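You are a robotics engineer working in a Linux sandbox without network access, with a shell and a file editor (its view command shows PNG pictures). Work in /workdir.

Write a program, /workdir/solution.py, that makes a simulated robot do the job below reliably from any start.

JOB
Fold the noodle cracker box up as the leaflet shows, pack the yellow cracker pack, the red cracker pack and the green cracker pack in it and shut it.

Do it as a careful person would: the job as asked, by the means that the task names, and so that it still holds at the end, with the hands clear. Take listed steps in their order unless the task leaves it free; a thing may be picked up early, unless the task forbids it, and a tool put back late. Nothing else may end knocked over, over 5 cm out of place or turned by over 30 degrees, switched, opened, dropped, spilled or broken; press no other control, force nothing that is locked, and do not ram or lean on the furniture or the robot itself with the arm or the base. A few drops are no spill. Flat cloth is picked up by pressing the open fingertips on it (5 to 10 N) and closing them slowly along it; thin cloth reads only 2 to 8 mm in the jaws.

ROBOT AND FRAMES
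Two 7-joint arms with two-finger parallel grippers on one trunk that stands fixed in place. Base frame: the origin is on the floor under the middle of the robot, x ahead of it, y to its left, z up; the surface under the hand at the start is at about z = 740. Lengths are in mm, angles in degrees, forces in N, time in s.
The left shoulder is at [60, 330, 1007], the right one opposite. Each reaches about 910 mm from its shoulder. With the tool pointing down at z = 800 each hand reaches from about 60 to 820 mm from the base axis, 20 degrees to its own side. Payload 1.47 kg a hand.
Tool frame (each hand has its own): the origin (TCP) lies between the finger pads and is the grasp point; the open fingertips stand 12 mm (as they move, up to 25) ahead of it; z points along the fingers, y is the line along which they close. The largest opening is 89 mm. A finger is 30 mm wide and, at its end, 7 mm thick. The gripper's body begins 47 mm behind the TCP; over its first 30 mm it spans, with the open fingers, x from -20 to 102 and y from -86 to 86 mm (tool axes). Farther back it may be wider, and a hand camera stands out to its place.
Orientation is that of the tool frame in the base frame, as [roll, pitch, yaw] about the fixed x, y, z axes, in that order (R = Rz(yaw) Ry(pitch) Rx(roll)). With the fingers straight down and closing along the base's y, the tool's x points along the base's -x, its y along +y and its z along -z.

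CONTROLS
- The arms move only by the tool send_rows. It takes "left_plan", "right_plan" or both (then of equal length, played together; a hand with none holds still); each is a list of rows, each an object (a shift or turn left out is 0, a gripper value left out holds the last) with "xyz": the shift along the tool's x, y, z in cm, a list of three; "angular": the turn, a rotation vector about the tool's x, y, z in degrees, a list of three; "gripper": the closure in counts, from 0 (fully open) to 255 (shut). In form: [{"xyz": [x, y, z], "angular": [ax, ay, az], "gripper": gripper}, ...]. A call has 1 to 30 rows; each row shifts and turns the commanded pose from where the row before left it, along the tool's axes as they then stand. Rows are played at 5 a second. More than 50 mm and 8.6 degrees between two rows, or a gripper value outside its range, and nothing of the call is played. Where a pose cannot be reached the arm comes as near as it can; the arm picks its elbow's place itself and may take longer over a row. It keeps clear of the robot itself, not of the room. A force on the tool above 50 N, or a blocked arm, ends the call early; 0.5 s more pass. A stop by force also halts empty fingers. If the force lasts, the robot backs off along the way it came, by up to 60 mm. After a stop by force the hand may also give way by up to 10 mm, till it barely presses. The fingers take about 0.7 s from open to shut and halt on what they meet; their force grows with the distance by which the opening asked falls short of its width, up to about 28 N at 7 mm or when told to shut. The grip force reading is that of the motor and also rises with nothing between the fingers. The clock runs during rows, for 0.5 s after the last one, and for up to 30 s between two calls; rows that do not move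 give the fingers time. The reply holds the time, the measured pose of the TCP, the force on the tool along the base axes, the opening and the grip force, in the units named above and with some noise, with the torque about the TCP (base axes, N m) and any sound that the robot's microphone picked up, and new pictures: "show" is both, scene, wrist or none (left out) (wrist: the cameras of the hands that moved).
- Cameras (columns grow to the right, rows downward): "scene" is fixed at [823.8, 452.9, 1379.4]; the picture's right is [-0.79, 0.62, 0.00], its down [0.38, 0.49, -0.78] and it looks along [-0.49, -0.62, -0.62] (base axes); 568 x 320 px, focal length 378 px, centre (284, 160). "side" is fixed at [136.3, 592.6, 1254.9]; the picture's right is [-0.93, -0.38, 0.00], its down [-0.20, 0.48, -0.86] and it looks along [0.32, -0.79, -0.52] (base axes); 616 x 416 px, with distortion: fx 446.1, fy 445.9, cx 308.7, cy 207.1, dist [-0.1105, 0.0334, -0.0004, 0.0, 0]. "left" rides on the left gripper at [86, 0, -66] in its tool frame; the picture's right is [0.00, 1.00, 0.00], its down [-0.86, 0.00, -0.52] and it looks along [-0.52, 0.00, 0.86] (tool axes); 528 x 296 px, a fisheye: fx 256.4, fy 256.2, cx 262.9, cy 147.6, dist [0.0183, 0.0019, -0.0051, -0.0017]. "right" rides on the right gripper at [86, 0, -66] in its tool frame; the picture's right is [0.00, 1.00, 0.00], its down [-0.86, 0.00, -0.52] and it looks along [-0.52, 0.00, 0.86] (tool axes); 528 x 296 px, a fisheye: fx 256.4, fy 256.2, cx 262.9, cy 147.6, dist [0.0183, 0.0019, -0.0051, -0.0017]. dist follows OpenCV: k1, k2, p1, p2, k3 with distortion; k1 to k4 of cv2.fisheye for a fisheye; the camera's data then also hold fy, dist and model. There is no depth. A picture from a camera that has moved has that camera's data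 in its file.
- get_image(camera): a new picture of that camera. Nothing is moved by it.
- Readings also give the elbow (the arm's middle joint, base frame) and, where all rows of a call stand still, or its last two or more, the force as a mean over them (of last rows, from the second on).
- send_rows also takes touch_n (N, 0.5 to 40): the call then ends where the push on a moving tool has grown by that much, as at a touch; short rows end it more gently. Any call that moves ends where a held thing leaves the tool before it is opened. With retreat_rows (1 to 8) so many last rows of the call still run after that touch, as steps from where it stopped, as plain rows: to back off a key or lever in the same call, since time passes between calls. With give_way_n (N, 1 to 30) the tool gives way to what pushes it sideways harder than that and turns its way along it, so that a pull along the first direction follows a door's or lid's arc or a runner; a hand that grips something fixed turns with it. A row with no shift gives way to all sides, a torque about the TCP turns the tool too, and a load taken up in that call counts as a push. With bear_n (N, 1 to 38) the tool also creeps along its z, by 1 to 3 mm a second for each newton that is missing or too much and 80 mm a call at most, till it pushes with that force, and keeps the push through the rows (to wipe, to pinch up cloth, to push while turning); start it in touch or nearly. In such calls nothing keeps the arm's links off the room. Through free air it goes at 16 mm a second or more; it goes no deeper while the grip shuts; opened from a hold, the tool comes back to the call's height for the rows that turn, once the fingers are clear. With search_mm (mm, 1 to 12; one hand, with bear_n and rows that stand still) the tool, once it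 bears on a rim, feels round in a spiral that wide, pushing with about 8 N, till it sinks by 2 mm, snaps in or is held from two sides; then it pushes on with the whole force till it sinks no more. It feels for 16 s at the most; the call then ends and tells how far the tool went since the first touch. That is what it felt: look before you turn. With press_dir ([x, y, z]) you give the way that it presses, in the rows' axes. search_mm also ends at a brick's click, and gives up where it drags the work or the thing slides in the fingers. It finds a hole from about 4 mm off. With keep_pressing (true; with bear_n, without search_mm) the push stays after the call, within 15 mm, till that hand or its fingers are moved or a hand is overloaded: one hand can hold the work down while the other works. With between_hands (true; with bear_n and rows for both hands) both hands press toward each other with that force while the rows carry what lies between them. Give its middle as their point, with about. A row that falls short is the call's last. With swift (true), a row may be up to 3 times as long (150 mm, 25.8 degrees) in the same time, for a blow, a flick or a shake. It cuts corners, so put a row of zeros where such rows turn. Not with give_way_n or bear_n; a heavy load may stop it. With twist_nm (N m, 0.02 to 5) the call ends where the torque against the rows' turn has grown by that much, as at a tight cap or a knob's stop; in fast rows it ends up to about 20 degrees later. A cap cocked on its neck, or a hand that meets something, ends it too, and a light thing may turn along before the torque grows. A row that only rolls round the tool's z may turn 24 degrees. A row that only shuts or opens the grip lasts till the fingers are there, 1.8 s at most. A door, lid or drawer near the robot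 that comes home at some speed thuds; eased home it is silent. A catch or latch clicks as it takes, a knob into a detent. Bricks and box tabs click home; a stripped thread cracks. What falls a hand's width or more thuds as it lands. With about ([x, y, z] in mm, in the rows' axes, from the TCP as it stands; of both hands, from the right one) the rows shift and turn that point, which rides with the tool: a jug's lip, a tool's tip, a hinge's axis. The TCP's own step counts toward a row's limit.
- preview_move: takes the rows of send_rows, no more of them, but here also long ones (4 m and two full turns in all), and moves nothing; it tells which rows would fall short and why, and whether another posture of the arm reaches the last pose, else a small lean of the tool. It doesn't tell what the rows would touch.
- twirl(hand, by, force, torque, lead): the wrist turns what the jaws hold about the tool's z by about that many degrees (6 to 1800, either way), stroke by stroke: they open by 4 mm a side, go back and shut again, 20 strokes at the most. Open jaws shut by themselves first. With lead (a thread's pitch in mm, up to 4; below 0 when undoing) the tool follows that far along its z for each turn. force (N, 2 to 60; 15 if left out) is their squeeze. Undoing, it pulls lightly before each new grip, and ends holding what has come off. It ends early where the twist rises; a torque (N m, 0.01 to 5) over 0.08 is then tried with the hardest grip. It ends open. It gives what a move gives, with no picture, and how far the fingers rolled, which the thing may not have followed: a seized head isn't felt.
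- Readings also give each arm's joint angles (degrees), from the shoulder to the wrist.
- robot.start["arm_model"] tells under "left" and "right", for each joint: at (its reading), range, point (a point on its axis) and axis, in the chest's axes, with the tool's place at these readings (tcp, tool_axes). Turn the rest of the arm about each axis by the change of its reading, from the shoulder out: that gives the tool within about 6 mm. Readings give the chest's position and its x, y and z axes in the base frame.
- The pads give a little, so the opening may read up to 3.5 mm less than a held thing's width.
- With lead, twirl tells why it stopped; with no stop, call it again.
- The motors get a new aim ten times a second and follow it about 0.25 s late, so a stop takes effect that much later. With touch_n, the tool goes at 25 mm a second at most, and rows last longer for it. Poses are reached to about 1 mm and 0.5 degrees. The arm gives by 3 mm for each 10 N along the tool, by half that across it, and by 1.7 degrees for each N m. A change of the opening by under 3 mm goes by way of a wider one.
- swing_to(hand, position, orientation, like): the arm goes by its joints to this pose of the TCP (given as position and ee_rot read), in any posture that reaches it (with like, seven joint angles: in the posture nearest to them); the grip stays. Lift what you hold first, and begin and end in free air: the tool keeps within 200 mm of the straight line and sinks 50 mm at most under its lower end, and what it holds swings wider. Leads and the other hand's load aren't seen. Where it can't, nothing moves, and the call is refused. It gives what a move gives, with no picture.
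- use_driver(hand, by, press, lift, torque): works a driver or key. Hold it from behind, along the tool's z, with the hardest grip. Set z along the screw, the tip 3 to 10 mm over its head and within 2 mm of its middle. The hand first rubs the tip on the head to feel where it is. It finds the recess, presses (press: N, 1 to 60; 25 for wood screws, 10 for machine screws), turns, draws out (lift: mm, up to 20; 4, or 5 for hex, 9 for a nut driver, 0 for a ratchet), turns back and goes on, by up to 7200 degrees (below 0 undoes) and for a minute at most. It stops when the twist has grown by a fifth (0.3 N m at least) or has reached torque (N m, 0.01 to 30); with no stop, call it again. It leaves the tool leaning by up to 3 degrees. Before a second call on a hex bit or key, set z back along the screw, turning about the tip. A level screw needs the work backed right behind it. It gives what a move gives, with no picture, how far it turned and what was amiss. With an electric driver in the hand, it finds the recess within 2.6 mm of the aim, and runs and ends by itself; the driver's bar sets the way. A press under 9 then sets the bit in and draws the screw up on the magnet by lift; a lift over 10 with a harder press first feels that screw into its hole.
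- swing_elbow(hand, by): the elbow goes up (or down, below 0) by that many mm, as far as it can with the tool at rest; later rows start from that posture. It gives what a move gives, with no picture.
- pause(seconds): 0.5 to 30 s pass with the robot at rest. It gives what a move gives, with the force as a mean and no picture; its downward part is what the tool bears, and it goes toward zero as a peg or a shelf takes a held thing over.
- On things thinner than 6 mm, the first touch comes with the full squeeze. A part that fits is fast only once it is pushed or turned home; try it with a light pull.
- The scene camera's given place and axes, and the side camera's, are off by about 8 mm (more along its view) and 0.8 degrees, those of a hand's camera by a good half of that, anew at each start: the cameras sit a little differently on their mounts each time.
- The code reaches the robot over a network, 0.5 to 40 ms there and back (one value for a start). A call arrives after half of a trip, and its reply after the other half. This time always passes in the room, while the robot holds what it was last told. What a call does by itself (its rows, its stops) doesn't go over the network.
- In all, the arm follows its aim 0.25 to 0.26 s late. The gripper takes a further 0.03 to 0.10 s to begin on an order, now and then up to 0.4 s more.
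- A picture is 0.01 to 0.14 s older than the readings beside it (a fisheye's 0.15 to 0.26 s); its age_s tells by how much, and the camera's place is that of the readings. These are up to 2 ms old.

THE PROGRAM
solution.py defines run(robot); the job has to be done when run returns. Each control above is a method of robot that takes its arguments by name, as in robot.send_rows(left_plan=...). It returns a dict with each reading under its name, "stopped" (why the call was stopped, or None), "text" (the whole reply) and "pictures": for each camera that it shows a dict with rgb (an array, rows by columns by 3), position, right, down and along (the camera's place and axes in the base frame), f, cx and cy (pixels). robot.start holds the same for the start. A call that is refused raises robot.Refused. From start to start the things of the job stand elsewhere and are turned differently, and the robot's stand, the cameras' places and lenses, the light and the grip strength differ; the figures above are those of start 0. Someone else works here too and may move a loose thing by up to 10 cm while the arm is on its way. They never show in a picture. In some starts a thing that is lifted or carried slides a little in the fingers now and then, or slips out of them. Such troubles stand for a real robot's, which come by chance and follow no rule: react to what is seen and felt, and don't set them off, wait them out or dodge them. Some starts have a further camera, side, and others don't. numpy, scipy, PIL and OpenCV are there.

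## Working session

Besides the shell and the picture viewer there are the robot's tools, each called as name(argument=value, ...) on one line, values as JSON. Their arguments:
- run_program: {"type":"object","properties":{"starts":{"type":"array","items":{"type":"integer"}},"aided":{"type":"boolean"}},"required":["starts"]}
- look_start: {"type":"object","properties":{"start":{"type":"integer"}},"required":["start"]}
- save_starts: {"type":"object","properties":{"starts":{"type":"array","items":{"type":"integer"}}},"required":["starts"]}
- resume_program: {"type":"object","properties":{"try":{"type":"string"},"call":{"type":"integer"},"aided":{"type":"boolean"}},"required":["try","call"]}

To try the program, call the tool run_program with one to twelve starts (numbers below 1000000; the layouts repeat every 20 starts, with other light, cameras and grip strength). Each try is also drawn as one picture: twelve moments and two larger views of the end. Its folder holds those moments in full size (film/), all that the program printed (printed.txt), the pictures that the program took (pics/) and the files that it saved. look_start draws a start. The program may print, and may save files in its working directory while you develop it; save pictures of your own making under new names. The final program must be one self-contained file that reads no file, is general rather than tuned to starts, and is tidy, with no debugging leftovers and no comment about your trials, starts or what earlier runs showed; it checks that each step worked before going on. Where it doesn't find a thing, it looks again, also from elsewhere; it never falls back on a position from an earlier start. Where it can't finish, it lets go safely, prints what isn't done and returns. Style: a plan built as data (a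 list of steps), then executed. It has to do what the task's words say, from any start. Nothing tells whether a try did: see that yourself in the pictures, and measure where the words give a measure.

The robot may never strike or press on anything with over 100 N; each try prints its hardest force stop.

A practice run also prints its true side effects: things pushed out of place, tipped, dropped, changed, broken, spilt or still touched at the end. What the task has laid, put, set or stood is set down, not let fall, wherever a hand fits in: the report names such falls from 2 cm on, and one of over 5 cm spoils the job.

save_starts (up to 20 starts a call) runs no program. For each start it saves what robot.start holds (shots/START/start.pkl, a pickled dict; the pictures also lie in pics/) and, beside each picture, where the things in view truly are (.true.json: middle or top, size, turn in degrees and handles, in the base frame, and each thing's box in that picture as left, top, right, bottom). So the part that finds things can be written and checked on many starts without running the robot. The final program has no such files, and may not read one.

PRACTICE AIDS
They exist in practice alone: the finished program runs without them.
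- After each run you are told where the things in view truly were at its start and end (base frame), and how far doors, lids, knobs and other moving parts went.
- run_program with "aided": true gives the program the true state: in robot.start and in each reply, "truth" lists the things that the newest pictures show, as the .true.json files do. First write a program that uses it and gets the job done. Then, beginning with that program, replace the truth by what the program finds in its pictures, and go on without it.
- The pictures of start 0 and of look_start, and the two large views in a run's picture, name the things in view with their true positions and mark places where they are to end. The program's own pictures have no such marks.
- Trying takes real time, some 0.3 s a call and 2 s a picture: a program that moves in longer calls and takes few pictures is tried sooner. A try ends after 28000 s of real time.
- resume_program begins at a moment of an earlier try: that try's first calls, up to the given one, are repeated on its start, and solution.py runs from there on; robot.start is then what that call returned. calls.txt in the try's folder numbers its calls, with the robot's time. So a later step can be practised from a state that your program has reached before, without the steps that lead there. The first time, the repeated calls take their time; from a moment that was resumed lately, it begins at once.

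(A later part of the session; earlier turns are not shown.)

```bash
cd /workdir; cat dev/wrap.py; cat mk.sh
```

```text
# ======================= development wrapper =======================
import pickle, sys, traceback, time
np.set_printoptions(suppress=True, precision=1, linewidth=250)
_LOG = open('log.txt', 'a')
def say(*a): print(*a, file=_LOG, flush=True)
_TN = {'right side':'near side','left side':'far side','right front ear':'near front ear','left front ear':'far front ear','front wall':'front wall','wall top':'wall top','inner wall':'inner wall','right back ear':'near back ear','left back ear':'far back ear','back wall':'back wall','lid':'lid','right lid wing':'near wing','left lid wing':'far wing','lid flap':'flap'}
_SH = dict(zip(_TN.values(), 'NS FS NFE FFE FW WT IW NBE FBE BW LID NW FWG FL'.split()))
class _D: n = 0; clock = 0; folds = {}; fresh = set(); frame = None; packs = {}; tilt = 0; views = []; job = None; states = {}; hist = []
def _take(rep):
    _D.clock = rep.get('clock', _D.clock); _D.fresh = set()
    for t in rep.get('truth') or []:
        n = t['name'].replace('noodle cracker box ', '')
        if n in _TN and 'now' in t: _D.folds[_TN[n]] = t['now']; _D.fresh.add(_TN[n])
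        if t['name'] == 'noodle cracker box': _D.frame = Frame(*t['centre'][:2], 740, t['yaw'] % 360 - 180); _D.tilt = t['tilt']
        if t['name'].endswith('cracker pack'): _D.packs[t['name'].split()[0]] = (Frame(*t['centre'][:2], t['centre'][2] - 10, t['yaw']), t['tilt'])
def _where():
    f = [s for s in traceback.extract_stack() if s.name not in ('move','go','reach','call','rise','grip','travel','pause','_where','send','<lambda>','both','view','_view','_find_box')]
    return f"{f[-1].name[:11]}:{f[-1].lineno}"
def _truth(a):
    if not _D.frame: return ''
    return f" box{a.frame.from_base(_D.frame.origin)[:2]}{wrap(_D.frame.heading - a.frame.heading):.0f}" + (f"/{_D.tilt}" if _D.tilt else '') + ' ' + ' '.join(f"{_SH[k]}{'=' if k in _D.fresh else '?'}{_D.folds[k]:.0f}" for k in _SH if abs(_D.folds.get(k, 0)) > 0.6 and not (_D.job.locked and k in LOCKED_FRONT and k != 'wall top'))
_call = Arms.call
def call(self, control, **kw):
    _call(self, control, **kw); _D.n += 1; r = self.reply; _take(r)
    hs = [h for h in HANDS if h + '_plan' in kw or kw.get('hand') == h] or HANDS
    line = f"{_D.n:3d} {_D.clock:4.0f} {_where():16s}" + ''.join(f" {h[0].upper()}{self.actual(h).tip} F{self.force(h)} w{self.width(h):.0f}" for h in hs) + _truth(self)
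    for h in hs:
        q = np.array(r[h + '_joint angles']); m = np.minimum(q - [-175,-116,-175,-3,-175,-95,-175], [175,118,175,181,175,178,175] - q)
        if m.min() < 4: line += f' {h[0]}j{m.argmin() + 1}={q[m.argmin()]}'
    for k in r:
        if 'out of reach' in k: line += ' REACH ' + k[:5] + str(r[k])[:90]
    if r.get('stopped'): line += ' STOP' + r['stopped'][10:70]
    if r.get('heard'): line += ' HEARD ' + r['heard']
    say(line)
Arms.call = call
_view0 = Arms.view
class _R:
    def __init__(s, r): s.r = r; s.start = r.start; s.Refused = r.Refused
    def __getattr__(s, k): return getattr(s.r, k)
    def get_image(s, **kw):
        rep = s.r.get_image(**kw); _D.n += 1; _take(rep); return rep
def _view(self, hand, mount):
    v = _view0(self, hand, mount); j = _D.job
    p = dict(v.picture); p['rgb'] = cv2.imencode('.png', np.asarray(p['rgb']))[1]
    T = lambda f: f and (*f.origin, f.heading)
    _D.views.append(dict(n=_D.n, where=_where(), hand=hand, picture=p, blobs=v.blobs, mount=mount, frame=T(self.frame), folds=dict(j.folds), loose=sorted(j.loose), tframe=T(_D.frame), tfolds=dict(_D.folds), fresh=set(_D.fresh), tpacks={c: (T(f), t) for c, (f, t) in _D.packs.items()}, packs={c: T(f) for c, f in j.packs.items()}))
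    return v
Arms.view = _view
_measure = measure_box
def measure_box(view, frame, folds, loose, unsure):
    t0 = time.time(); fit = _measure(view, frame, folds, loose, unsure); _D.views[-1]['unsure'] = unsure
    line = f"  V{len(_D.views) - 1} {view.hand[0]} share {fit.share:.2f} n{fit.count} {time.time() - t0:.1f}s doubt{fit.doubt[:3]}"
    bad = False
    if _D.frame:
        e = _D.frame.from_base(fit.frame.origin)[:2]; a = wrap(fit.frame.heading - _D.frame.heading); line += f" err{e}{a:.1f}"
        bad = np.abs(e).max() > (4 if _D.job.mounts['left'].any() else 14) or abs(a) > 2.5 or fit.share <= 0.5
    for name, d in zip(loose, fit.doubt[3:]):
        if d < 4 or name in unsure:
            t = _D.folds.get(name) if name in _D.fresh else None
            off = t is not None and abs(t - fit.folds[name]) > 7; bad |= off
            line += f" {_SH[name]}{'*' * (name in unsure)}{fit.folds[name]:.0f}" + (f"({t:.0f})" if t is not None else '') + '!' * off
    say(line + ' BAD' * bool(bad))
    if bad and CRUTCH:
        return Fit(Frame(*_D.frame.origin[:2], frame.origin[2], _D.frame.heading), {**fit.folds, **{k: _D.folds[k] for k in _D.fresh}}, np.zeros(len(fit.doubt)), 1, 100)
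    return fit
_fit_pack = fit_pack; _depth = [0]
_find_pack = find_pack
def _pack_line(tag, colour, f, extra=''):
    t = _D.packs.get(colour)
    say(f"  V{len(_D.views) - 1} {tag} {colour} " + ('none' if not f else f"at{_D.job.arms.frame.from_base(f.origin)}" + (f" err{t[0].from_base(f.origin)}{wrap(f.heading - t[0].heading, 180):.1f} tilt{t[1]}" if t else '')) + extra)
def find_pack(view, colour, middle, reach):
    _depth[0] += 1; f = _find_pack(view, colour, middle, reach); _depth[0] -= 1
    if not f or reach > 200: _pack_line('find', colour, f)
    return f
def fit_pack(view, colour, frame):
    f, s = _fit_pack(view, colour, frame)
    if not _depth[0]: _pack_line('fit', colour, f, f' share {s:.2f}')
    return f, s
def _state(j):
    T = lambda f: f and (*f.origin, f.heading)
    return dict(mounts=j.mounts, folds=dict(j.folds), loose=set(j.loose), station=T(j.station), holding=j.holding and tuple(j.holding) if isinstance(j.holding, tuple) else j.holding, locked=j.locked, headroom=j.headroom, packs={c: T(f) for c, f in j.packs.items()}, frame=T(j.arms.frame), aim={h: tuple(p) for h, p in j.arms.aim.items()}, pos=j.arms.reply['left_position'], q=j.arms.reply['right_joint angles'], n=_D.n, tfolds=dict(_D.folds))
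def _restore(j, s):
    F = lambda t: t and Frame(*t)
    j.mounts, j.folds, j.loose, j.station, j.locked, j.headroom = s['mounts'], s['folds'], s['loose'], F(s['station']), s['locked'], s['headroom']
    j.holding = Hold(*s['holding']) if isinstance(s['holding'], tuple) else s['holding']
    j.packs = {c: F(t) for c, t in s['packs'].items()}; j.arms.frame = F(s['frame']); j.arms.aim = {h: Pose(*p) for h, p in s['aim'].items()}; _D.n = s['n']; _D.folds.update(s['tfolds'])
def _save(): pickle.dump(dict(views=_D.views, states=_D.states), open('log.pkl', 'wb'))
_init = Job.__init__
def _job_init(self, robot):
    _init(self, _R(robot)); _D.job = self; _take(robot.start)
    if robot.start['clock'] > 1:
        import glob
        best = min(((np.abs(np.subtract(s['pos'], robot.start['left_position'])).sum() + np.abs(np.subtract(s['q'], robot.start['right_joint angles'])).sum(), k, i, s)
                    for i, f in enumerate(sorted(glob.glob(f'/workdir/runs/{RESUME}*/log.pkl'))) for k, s in pickle.load(open(f, 'rb'))['states'].items() if abs(s['clock'] - robot.start['clock']) < 8), key=lambda t: t[:3])
        _restore(self, best[3]); _take(robot.start); say('resumed at step', best[1], 'mismatch', best[0])
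        PLAN[:] = [s for s in PLAN if _ALL.index(s) >= best[1]]
Job.__init__ = _job_init
_ALL = list(PLAN); PLAN[:] = PLAN[:LAST + 1]
_attempt = attempt
def attempt(job, goal, *rest):
    k = [s[0] for s in _ALL].index(goal); _D.states[k] = dict(_state(job), clock=_D.clock); _save()
    say(f"## {k} {goal} call {_D.n} t {_D.clock:.0f} frame {job.arms.frame.origin} {job.arms.frame.heading:.1f}" + _truth(job.arms))
    return _attempt(job, goal, *rest)
_print = print
def print(*a): say('!!', *a)
_run = run
def run(robot):
    try: _run(robot)
    except Exception: say('!! CRASH', traceback.format_exc())
    finally:
        j = _D.job; _D.states[LAST + 1] = dict(_state(j), clock=_D.clock); _save()
        say('## end', f'{_D.clock:.0f}', _truth(j.arms), {c: (j.arms.frame.from_base(f.origin), t) for c, (f, t) in _D.packs.items()}, 'mounts', j.mounts)
#!/bin/bash
# ./mk.sh            final build;   ./mk.sh dev CRUTCH LAST ATTEMPTS [RESUME]
cd /workdir; python3 - "$@" <<'P'
import sys,glob
s='\n'.join(open(f).read().rstrip('\n')+'\n' for f in sorted(glob.glob('src/*.py')))
a=sys.argv[1:]
if a: s+=f"\nCRUTCH, LAST, ATTEMPTS, RESUME = {a[1]}, {a[2]}, {a[3]}, '{a[4] if len(a)>4 else ''}'\n"+open('dev/wrap.py').read()
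open('solution.py','w').write(s); compile(s,'solution.py','exec'); print(len(s.splitlines()),'lines')
P
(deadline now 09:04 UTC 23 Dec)
flap 172+4s -> rest 100; wing 159+3s -> 93. reverse bending >14deg loses set. 033 call 340 = wings 93/97 + flap 100, flat. Pushing the lid corner with virgin BW folds LID only (BW 16). -> raise BW by pinching the near wing.
wing pinch raise works (e21; BW rest 36). box shoots away if unbraced at phi=65 -> L must press on front wall's top corner all the way. 036 call 360 = BW creased, R behind lid, L pinching
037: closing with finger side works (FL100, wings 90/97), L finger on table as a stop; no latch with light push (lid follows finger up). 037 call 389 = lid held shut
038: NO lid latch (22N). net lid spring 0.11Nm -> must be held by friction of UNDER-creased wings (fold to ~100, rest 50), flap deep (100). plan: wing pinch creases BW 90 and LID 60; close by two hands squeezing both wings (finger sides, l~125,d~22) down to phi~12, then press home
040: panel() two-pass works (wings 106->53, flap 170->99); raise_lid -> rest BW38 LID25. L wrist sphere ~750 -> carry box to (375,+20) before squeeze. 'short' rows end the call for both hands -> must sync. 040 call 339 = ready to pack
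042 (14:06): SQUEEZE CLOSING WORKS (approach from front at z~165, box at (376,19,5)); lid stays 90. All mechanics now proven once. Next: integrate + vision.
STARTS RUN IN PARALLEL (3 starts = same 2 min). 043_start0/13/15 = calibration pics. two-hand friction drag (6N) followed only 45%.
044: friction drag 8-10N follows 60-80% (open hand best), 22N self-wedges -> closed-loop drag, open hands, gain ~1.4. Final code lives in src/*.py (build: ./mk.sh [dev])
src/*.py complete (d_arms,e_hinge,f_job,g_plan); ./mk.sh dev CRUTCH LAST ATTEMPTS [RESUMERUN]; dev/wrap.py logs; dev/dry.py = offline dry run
```

```bash
cd /workdir; cat src/a_geom.py src/b_model.py src/c_vision.py
```

```text
"""Fold a FEFCO 0426 box from its flat blank, pack three cracker packs and shut it.

Lengths are in mm, angles in degrees, forces in N.  Most places are given in
the box frame: origin under the middle of the floor panel, on the table; Y
toward the front wall, X toward the far side wall, Z up.
"""
import re
from collections import namedtuple

import cv2
import numpy as np
from scipy.spatial.transform import Rotation


class Trouble(Exception):
    """A step did not work."""


# --------------------------------------------------------------- geometry

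def vec(*values):
    return np.array(values, float)


X, Y, Z = np.eye(3)


def unit(v):
    return v / np.maximum(np.linalg.norm(v, axis=-1, keepdims=True), 1e-9)


def sin(a):
    return np.sin(np.radians(a))


def cos(a):
    return np.cos(np.radians(a))


def wrap(a, period=360):
    return (a + period / 2) % period - period / 2


def bearing(v):
    return np.degrees(np.arctan2(v[1], v[0]))


def turn(rotvec):
    return Rotation.from_rotvec(rotvec, degrees=True).as_matrix()


def rotvec(matrix):
    return Rotation.from_matrix(matrix).as_rotvec(degrees=True)


def ori(camera, lean=(0, 0)):
    """Fingers down, the hand's camera toward this azimuth, its body leaning this way."""
    return turn([-lean[1], lean[0], 0]) @ turn(Z * camera) @ np.diag([1., -1, -1])


def azimuth_and_lean(axes):
    """The inverse of ori."""
    up = -axes[:, 2]
    lean = unit(up[:2]) * np.degrees(np.arccos(min(up[2], 1)))
    return bearing(turn([-lean[1], lean[0], 0]).T @ axes[:, 0]), lean


class Frame:
    """A place on the table with a heading."""

    def __init__(self, x, y, z, heading):
        self.origin, self.heading, self.axes = vec(x, y, z), heading, turn(Z * heading)

    def to_base(self, points):
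        return self.origin + np.asarray(points, float) @ self.axes.T

    def from_base(self, points):
        return (np.asarray(points, float) - self.origin) @ self.axes

    def moved(self, dx, dy, dz, turned):
        return Frame(*(self.origin + (dx, dy, dz)), self.heading + turned)

    def gap(self, other):
        """How far a point of the box may lie from its place in the other frame."""
        turned = np.radians(abs(wrap(self.heading - other.heading)))
        return np.linalg.norm((self.origin - other.origin)[:2]) + 130 * turned


# --------------------------------------------------------------- the box

CARD = 3.0                      # thickness of the board
SIDE_X, FRONT_Y = 101.5, 86.5   # the floor's creases
WALL = 48.3                     # height of the sides, the front and the back wall
TOP_Y, INNER_Y = 134.8, 141.9   # the creases of the wall top
INNER = 46.3                    # height of the inner wall, without its tabs
EAR_Y = 83.3                    # the creases of the ears
LID_X, LID_Y, FLAP_Y = 97.0, -134.8, -297.7
WING, FLAP = 40.4, 40.7
PACK = vec(125, 52, 20)
PACK_COLOURS = ('yellow', 'red', 'green')

Panel = namedtuple('Panel', 'parent crease out outline')


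def strip(half_width, y0, y1):
    return [(-half_width, y0), (half_width, y0), (half_width, y1), (-half_width, y1)]


def make_panels():
    """Each panel of the flat blank: a point on its crease, the way out from it, its outline."""
    panels = {
        'floor': Panel(None, None, None, strip(SIDE_X, -FRONT_Y, FRONT_Y)),
        'front wall': Panel('floor', Y * FRONT_Y, Y, strip(SIDE_X, FRONT_Y, TOP_Y)),
        'wall top': Panel('front wall', Y * TOP_Y, Y, strip(98.8, TOP_Y, INNER_Y)),
        'inner wall': Panel('wall top', Y * INNER_Y, Y,
                            [(-98.8, INNER_Y), (98.8, INNER_Y),
                             (96.2, INNER_Y + INNER), (-96.2, INNER_Y + INNER)]),
        'back wall': Panel('floor', -Y * FRONT_Y, -Y, strip(SIDE_X, LID_Y, -FRONT_Y)),
        'lid': Panel('back wall', Y * LID_Y, -Y, strip(LID_X, FLAP_Y, LID_Y)),
        'flap': Panel('lid', Y * FLAP_Y, -Y,
                      [(-93, FLAP_Y), (93, FLAP_Y), (82, FLAP_Y - FLAP), (-82, FLAP_Y - FLAP)]),
    }
    rim = SIDE_X + WALL
    wing = [(0, 6), (10.5, 9.5), (21, 18), (32.5, 33.5), (WING, 49.5), (WING, 142), (0, 157.3)]
    shapes = [
        ('side', 'floor', (SIDE_X, 0), (1, 0),
         [(SIDE_X, -EAR_Y), (rim, -EAR_Y), (rim, EAR_Y), (SIDE_X, EAR_Y)]),
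        ('front ear', '{} side', (0, EAR_Y), (0, 1),
         [(105, EAR_Y), (rim, EAR_Y), (147, 126.5), (136.5, 143.2), (105, 143.2)]),
        ('back ear', '{} side', (0, -EAR_Y), (0, -1),
         [(105, -EAR_Y), (rim, -EAR_Y), (146.7, -122), (137.5, -139.3), (105, -139.3)]),
        ('wing', 'lid', (LID_X, 0), (1, 0), [(LID_X + d, LID_Y - s) for d, s in wing]),
    ]
    for which, sign in (('near', -1), ('far', 1)):
        for name, parent, crease, out, outline in shapes:
            panels[f'{which} {name}'] = Panel(
                parent.format(which), vec(sign * crease[0], crease[1], 0),
                vec(sign * out[0], out[1], 0), [(sign * x, y) for x, y in outline])
    return panels


PANELS = make_panels()


def place_panels(folds):
    """Where each panel's middle plane lies in the box frame, as axes and offset."""
    placed = {}
    for name, panel in PANELS.items():
        if panel.parent is None:
            placed[name] = np.eye(3), Z * CARD / 2
        else:
            axes, offset = placed[panel.parent]
            fold = turn(np.cross(panel.out, Z) * folds[name])
            placed[name] = axes @ fold, offset + axes @ (panel.crease - fold @ panel.crease)
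    return placed


def borders(name):
    """The straight borders of a panel: start, end and outward normal."""
    corners = np.array([(x, y, 0.) for x, y in PANELS[name].outline])
    starts, ends = corners, np.roll(corners, -1, axis=0)
    normals = unit(np.cross(ends - starts, Z))
    normals *= np.sign(np.sum(normals * (starts - corners.mean(0)), axis=1))[:, None]
    return starts, ends, normals


BORDERS = {name: borders(name) for name in PANELS}


def sample_borders(spacing=6):
    """Points along all borders: panel number, place, outward normal, whether it is a cut edge."""
    rows = []
    for number, name in enumerate(PANELS):
        creases = [p for n, p in PANELS.items() if p.parent and name in (n, p.parent)]
        for start, end, normal in zip(*BORDERS[name]):
            cut = not any(abs(normal @ p.out) > 0.999 and abs((start - p.crease) @ p.out) < 0.1
                          for p in creases)
            count = max(1, int(np.linalg.norm(end - start) / spacing))
            rows += [(number, start + (end - start) * (i + 0.5) / count, normal, cut)
                     for i in range(count)]
    return [np.array(column) for column in zip(*rows)]


EDGE_PANEL, EDGE_POINT, EDGE_NORMAL, EDGE_CUT = sample_borders()


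def board_depth(placed, eye, points):
    """How far along each ray from the eye through a point the board is first met (1: at it)."""
    nearest = np.full(len(points), np.inf)
    for name, (axes, offset) in placed.items():
        start, rays = (eye - offset) @ axes, (points - eye) @ axes
        depth = -start[2] / np.where(abs(rays[:, 2]) < 1e-9, 1e-9, rays[:, 2])
        corners, _, normals = BORDERS[name]
        outside = (start + rays * depth[:, None]) @ normals.T - np.sum(corners * normals, axis=1)
        hit = (outside.max(axis=1) <= 0) & (depth > 0)
        nearest = np.where(hit, np.minimum(nearest, depth), nearest)
    return nearest


# --------------------------------------------------------------- seeing

class View:
    """A hand camera's picture; mount is the error of the camera's place (shift, turn)."""

    def __init__(self, hand, picture, blobs, mount):
        self.hand, self.picture, self.blobs = hand, picture, blobs
        self.rgb = np.asarray(picture['rgb'], np.float32)
        self.green = cv2.GaussianBlur(self.rgb[..., 1], (0, 0), 0.7)
        self.set_mount(mount)

    def set_mount(self, mount):
        axes = np.array([self.picture[key] for key in ('right', 'down', 'along')], float).T
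        self.eye = np.asarray(self.picture['position'], float) + axes @ mount[:3]
        self.axes = axes @ turn(mount[3:])

    def project(self, points):
        p = self.picture
        local = (points - self.eye) @ self.axes
        radius = np.hypot(local[..., 0], local[..., 1]) + 1e-9
        angle = np.arctan2(radius, local[..., 2])
        bent = angle * (1 + sum(k * angle ** (2 * i + 2) for i, k in enumerate(p['dist'])))
        scale = np.where(angle < 1.35, bent, 10) / radius
        return local[..., :2] * scale[..., None] * (p['f'], p['fy']) + (p['cx'], p['cy'])

    def shows(self, points):
        """Which points lie in the picture and are not hidden by a hand."""
        pixels = self.project(points)
        height, width = self.green.shape
        seen = np.all((pixels > 5) & (pixels < (width - 6, height - 6)), axis=-1)
        seen &= np.linalg.norm(pixels - (width / 2, height / 2), axis=-1) < 0.51 * width
        rays = points - self.eye
        length = np.linalg.norm(rays, axis=-1)
        for centre, radius in self.blobs:
            along = np.clip(rays @ (centre - self.eye) / length, 0, length)
            nearest = self.eye + rays * (along / length)[..., None]
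            seen &= np.linalg.norm(nearest - centre, axis=-1) > radius
        return seen

    @staticmethod
    def read(image, pixels):
        pixels = pixels.astype(np.float32)
        return cv2.remap(image, pixels[..., 0], pixels[..., 1], cv2.INTER_LINEAR,
                         borderMode=cv2.BORDER_REPLICATE)

    def from_above(self, image, middle, reach, cell):
        """The image laid on the level plane through middle, and where it is valid."""
        steps = np.arange(-reach, reach + cell / 2, cell)
        points = middle + steps[None, :, None] * X + steps[:, None, None] * Y
        return self.read(image, self.project(points)), self.shows(points)

    def find_steps(self, image, pixels, normals, reach):
        """Along each normal, the offset and the contrast of the best step from high to low."""
        offsets = np.arange(-reach - 2, reach + 2.1, 0.5)
        values = self.read(image, pixels[:, None] + normals[:, None] * offsets[None, :, None])
        drop = values[:, :-4] - values[:, 4:]
        offsets = offsets[2:-2]
        peak = (drop[:, 1:-1] >= drop[:, :-2]) & (drop[:, 1:-1] > drop[:, 2:])
        contrast = drop[:, 1:-1] / (values[:, 1:-5] + 10)
        score = np.where(peak, contrast, 0) * np.exp(-0.5 * (offsets[1:-1] / (reach + 1)) ** 2)
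        rows, best = np.arange(len(pixels)), score.argmax(axis=1)
        before, at, after = (drop[rows, best + i] for i in range(3))
        fine = 0.25 * (before - after) / np.minimum(before - 2 * at + after, -1e-6)
        found = np.where(peak[rows, best], contrast[rows, best], 0)
        return offsets[best + 1] + np.clip(fine, -0.25, 0.25), found


def solve(residuals, spread, rounds=3):
    """Robust least squares about zero; spread tells how far each unknown may be off."""
    values = np.zeros(len(spread))
    for _ in range(rounds):
        errors, scale = residuals(values)
        slopes = np.array([(residuals(values + step)[0] - errors) / 0.01
                           for step in np.eye(len(values)) * 0.01]).T
        weights = 0.3 / (1 + (errors / scale) ** 2) ** 2
        normal = slopes.T @ (slopes * weights[:, None]) + np.diag(1 / spread ** 2)
        values = values - np.linalg.solve(normal, slopes.T @ (errors * weights) + values / spread ** 2)
    return values, np.sqrt(np.diag(np.linalg.inv(normal)))


def on_panels(placed, numbers, points):
    axes, offsets = (np.array(column)[numbers] for column in zip(*placed.values()))
    return np.einsum('nij,nj->ni', axes, points) + offsets


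def visible_edges(view, frame, folds):
    """The borders at which this view should pass from pale board to something dark.

    Gives each one's panel, its place on that panel, its pixel and the outward normal there.
    """
    placed, eye = place_panels(folds), frame.from_base(view.eye)
    axes = np.array([a for a, _ in placed.values()])[EDGE_PANEL]
    middle = on_panels(placed, EDGE_PANEL, EDGE_POINT)
    distance = np.linalg.norm(eye - middle, axis=1)
    to_eye = np.einsum('nji,nj->ni', axes, unit(eye - middle))
    across = unit(np.cross(np.cross(Z, EDGE_NORMAL), to_eye))
    slant = np.sum(across * EDGE_NORMAL, axis=1)
    across *= np.sign(slant)[:, None]
    face = Z * np.sign(to_eye[:, 2:])
    local = EDGE_POINT + np.where(EDGE_CUT[:, None], face, across) * CARD / 2
    points = on_panels(placed, EDGE_PANEL, local)
    pixel_size = distance / view.picture['f']
    outward = np.einsum('nij,nj->ni', axes, across) * pixel_size[:, None]
    in_front = 1 - 12 / distance
    beyond = board_depth(placed, eye, points + 3 * outward)
    before = board_depth(placed, eye, points - 2.5 * outward)
    band = -np.sum(across * face, axis=1) * CARD / pixel_size
    usable = np.isinf(beyond) | (EDGE_CUT & (band > 1.3) & (beyond > in_front))
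    usable &= np.isfinite(before) & (before > in_front)
    usable &= ~EDGE_CUT | (abs(slant) > 0.2)
    usable &= view.shows(frame.to_base(points))
    pixels = view.project(frame.to_base(points[usable]))
    tangents = np.einsum('nij,nj->ni', axes, np.cross(Z, EDGE_NORMAL))[usable]
    along = unit(view.project(frame.to_base(points[usable] + tangents)) - pixels)
    normals = along[:, ::-1] * (1, -1)
    out = view.project(frame.to_base((points + outward)[usable])) - pixels
    normals *= np.sign(np.sum(normals * out, axis=1))[:, None]
    return EDGE_PANEL[usable], local[usable], pixels, normals


Fit = namedtuple('Fit', 'frame folds doubt share count')


def fit_box(views, frame, folds, free=(), mounts=None, reaches=(12, 7, 4, 2.5, 2.5)):
    """Fit the box's place, the folds named in free and, if given, the cameras' mounts."""
    folds, free = dict(folds), list(free)
    hands = sorted({view.hand for view in views}) if mounts else []
    spread = np.r_[30, 30, 8, [15] * len(free), [4, 4, 4, 0.5, 0.5, 0.5] * len(hands)]
    known = 3 + len(free)

    def changed(values):
        for view in views if hands else ():
            first = known + 6 * hands.index(view.hand)
            view.set_mount(mounts[view.hand] + values[first:first + 6])
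        return (frame.moved(*values[:2], 0, values[2]),
                {**folds, **{name: folds[name] + v for name, v in zip(free, values[3:])}})

    for reach in reaches:
        matches, count = [], 0
        for view in views:
            panels, local, pixels, normals = visible_edges(view, frame, folds)
            if len(panels):
                offsets, contrast = view.find_steps(view.green, pixels, normals, reach)
                good = contrast > 0.12
                targets = pixels + normals * offsets[:, None]
                matches.append((view, panels[good], local[good], targets[good], normals[good]))
                count += len(panels)
        if sum(len(match[1]) for match in matches) < 20:
            return Fit(frame, folds, np.full(known, np.inf), 0, count)

        def residuals(values):
            new_frame, new_folds = changed(values)
            placed = place_panels(new_folds)
            errors = [np.sum((view.project(new_frame.to_base(on_panels(placed, panels, local)))
                              - targets) * normals, axis=1)
                      for view, panels, local, targets, normals in matches]
            return np.concatenate(errors), 0.6 * reach

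        values, doubt = solve(residuals, spread)
        share = np.sum(abs(residuals(values)[0]) < 1.2) / count
        frame, folds = changed(values)
        for i, hand in enumerate(hands):
            mounts[hand] = mounts[hand] + values[known + 6 * i:known + 6 * i + 6]
    return Fit(frame, folds, doubt[:known], share, count)


def slopes_of(image, blur):
    image = cv2.GaussianBlur(image, (0, 0), blur)
    return cv2.Sobel(image, cv2.CV_32F, 1, 0) / 8, cv2.Sobel(image, cv2.CV_32F, 0, 1) / 8


def search_box(view, frame, folds, reach, headings):
    """The likeliest place of the box within reach of frame, by its outline on the table."""
    cell, half = 4, 360
    plane = frame.origin + Z * CARD
    image, valid = view.from_above(np.log(view.green + 10), plane, reach + half, cell)
    gx, gy = slopes_of(image, 1)
    gain = cv2.erode(valid.astype(np.float32), np.ones((5, 5))) / (np.hypot(gx, gy) + 0.08)
    gx, gy = gx * gain, gy * gain
    placed, best = place_panels(folds), (-np.inf, frame)
    for heading in headings:
        turned = frame.moved(0, 0, 0, heading)
        shape = np.zeros((2 * half // cell + 1,) * 2, np.float32)
        for name, (axes, offset) in placed.items():
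            rays = turned.to_base(BORDERS[name][0] @ axes.T + offset) - view.eye
            shadow = view.eye + rays * ((plane[2] - view.eye[2]) / np.minimum(rays[:, 2:], -20))
            cv2.fillConvexPoly(shape, np.int32(np.round((shadow - plane + half)[:, :2] / cell)), 1)
        sx, sy = slopes_of(shape, 1.5)
        score = (cv2.matchTemplate(gx, sx, cv2.TM_CCORR) + cv2.matchTemplate(gy, sy, cv2.TM_CCORR))
        _, top, _, (column, row) = cv2.minMaxLoc(score)
        if top > best[0]:
            best = top, turned.moved(column * cell - reach, row * cell - reach, 0, 0)
    return best[1]


def scan_fold(view, frame, folds, name, angles):
    """The angle of one fold at which the box's borders best lie on steps in the picture."""
    def support(angle):
        panels, _, pixels, normals = visible_edges(view, frame, {**folds, name: angle})
        if not len(panels):
            return 0
        offsets, contrast = view.find_steps(view.green, pixels, normals, 3)
        return np.sum(np.where(contrast > 0.12, 1 - (offsets / 3.5) ** 2, -0.7))

    return max(sorted(angles, key=lambda angle: abs(angle - folds[name])), key=support)


def measure_box(view, frame, folds, loose, unsure):
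    """Fit the box near frame, or wherever it has gone, with its loose folds.

    The folds named in unsure may have any angle.
    """
    def fit_from(start):
        fit = fit_box([view], start, folds, loose)
        if not unsure or not fit.share:
            return fit
        found = fit.folds
        for name in unsure:
            found[name] = scan_fold(view, fit.frame, found, name, range(-36, 125, 4))
        return fit_box([view], fit.frame, found, loose, reaches=(5, 3, 2.5))

    fit = fit_from(frame)
    if fit.share < 0.6:
        other = fit_from(search_box(view, frame, folds, 140, range(-42, 43, 6)))
        fit = max(fit, other, key=lambda f: f.share)
    return fit


def tint(view, colour):
    """How strongly each pixel has a pack's colour: above 0 on the pack, below 0 on wood and board."""
    red, green, blue = cv2.split(cv2.GaussianBlur(view.rgb, (0, 0), 0.7))
    excess, neutral = {
        'yellow': (np.minimum(green, np.minimum(3 * green - 1.5 * red, 4 * red - 3.3 * green)) - blue, 0.12),
        'red': (red - 1.5 * np.maximum(green, blue) + 0.5 * blue, 0.14),
        'green': (green - np.maximum(red, 0.8 * blue), 0.01),
    }[colour]
    return np.clip((excess / (red + green + blue + 20) - neutral) * 1000, -70, 200)


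def fit_pack(view, colour, frame):
    """Fit a pack that lies flat to its outline; gives its place and the share that fits."""
    image, share = tint(view, colour), 0
    for reach in (7, 4, 2.5, 2.5):
        eye, points, outs = frame.from_base(view.eye), [], []
        for out, half, along, length in ((X, PACK[0] / 2, Y, PACK[1]), (Y, PACK[1] / 2, X, PACK[0])):
            for sign in (1, -1):
                height = 0 if sign * eye @ out > half else PACK[2]
                for s in np.linspace(-0.42, 0.42, 16):
                    points.append(sign * half * out + s * length * along + height * Z)
                    outs.append(sign * out)
        seen = view.shows(frame.to_base(points))
        if seen.sum() < 22:
            return frame, 0
        points, outs = np.array(points)[seen], np.array(outs)[seen]
        pixels = view.project(frame.to_base(points))
        normals = unit(view.project(frame.to_base(points + np.cross(outs, Z))) - pixels)[:, ::-1] * (1, -1)
        normals *= np.sign(np.sum(normals * (view.project(frame.to_base(points + outs)) - pixels),
                                  axis=1))[:, None]
        offsets, contrast = view.find_steps(image + 170, pixels, normals, reach)
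        targets = pixels + normals * np.where(contrast > 0.08, offsets, 50)[:, None]

        def residuals(values):
            moved = frame.moved(*values[:2], 0, values[2]).to_base(points + outs * values[3])
            return np.sum((view.project(moved) - targets) * normals, axis=1), 0.7 * reach

        values, _ = solve(residuals, vec(20, 20, 10, 1))
        share = np.mean(abs(residuals(values)[0]) < 1.8)
        frame = frame.moved(*values[:2], 0, values[2])
    return frame, share


def find_pack(view, colour, middle, reach):
    """The place of a pack that lies within reach of middle, or None."""
    cell, half = 3, 78
    image, valid = view.from_above(tint(view, colour), middle + Z * PACK[2] * 0.6, reach + half, cell)
    image = np.clip(cv2.dilate(image, np.ones((2, 2))), 0, 50) / 50 * valid.astype(np.float32)
    steps, headings, scores = np.arange(-half, half + 1, cell), range(0, 180, 6), []
    for heading in headings:
        along = abs(steps[None] * cos(heading) + steps[:, None] * sin(heading))
        across = abs(steps[:, None] * cos(heading) - steps[None] * sin(heading))
        outside = np.maximum(along - PACK[0] / 2, across - PACK[1] / 2)
        tray = (outside < 0) & (np.hypot(along - 36, across) > 20)
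        ring = (outside > 5) & (outside < 14)
        shape = np.float32(tray / tray.sum() - ring / ring.sum())
        scores.append(cv2.matchTemplate(image, shape, cv2.TM_CCORR))
    score, best = np.max(scores, axis=0), np.argmax(scores, axis=0)
    for _ in range(4):
        _, top, _, (column, row) = cv2.minMaxLoc(score)
        if top < 0.25:
            break
        place = middle + (column * cell - reach, row * cell - reach, 0)
        frame, share = fit_pack(view, colour, Frame(*place, headings[best[row, column]]))
        if share > 0.75:
            return frame
        cv2.circle(score, (column, row), 15, 0, -1)
    return None
```

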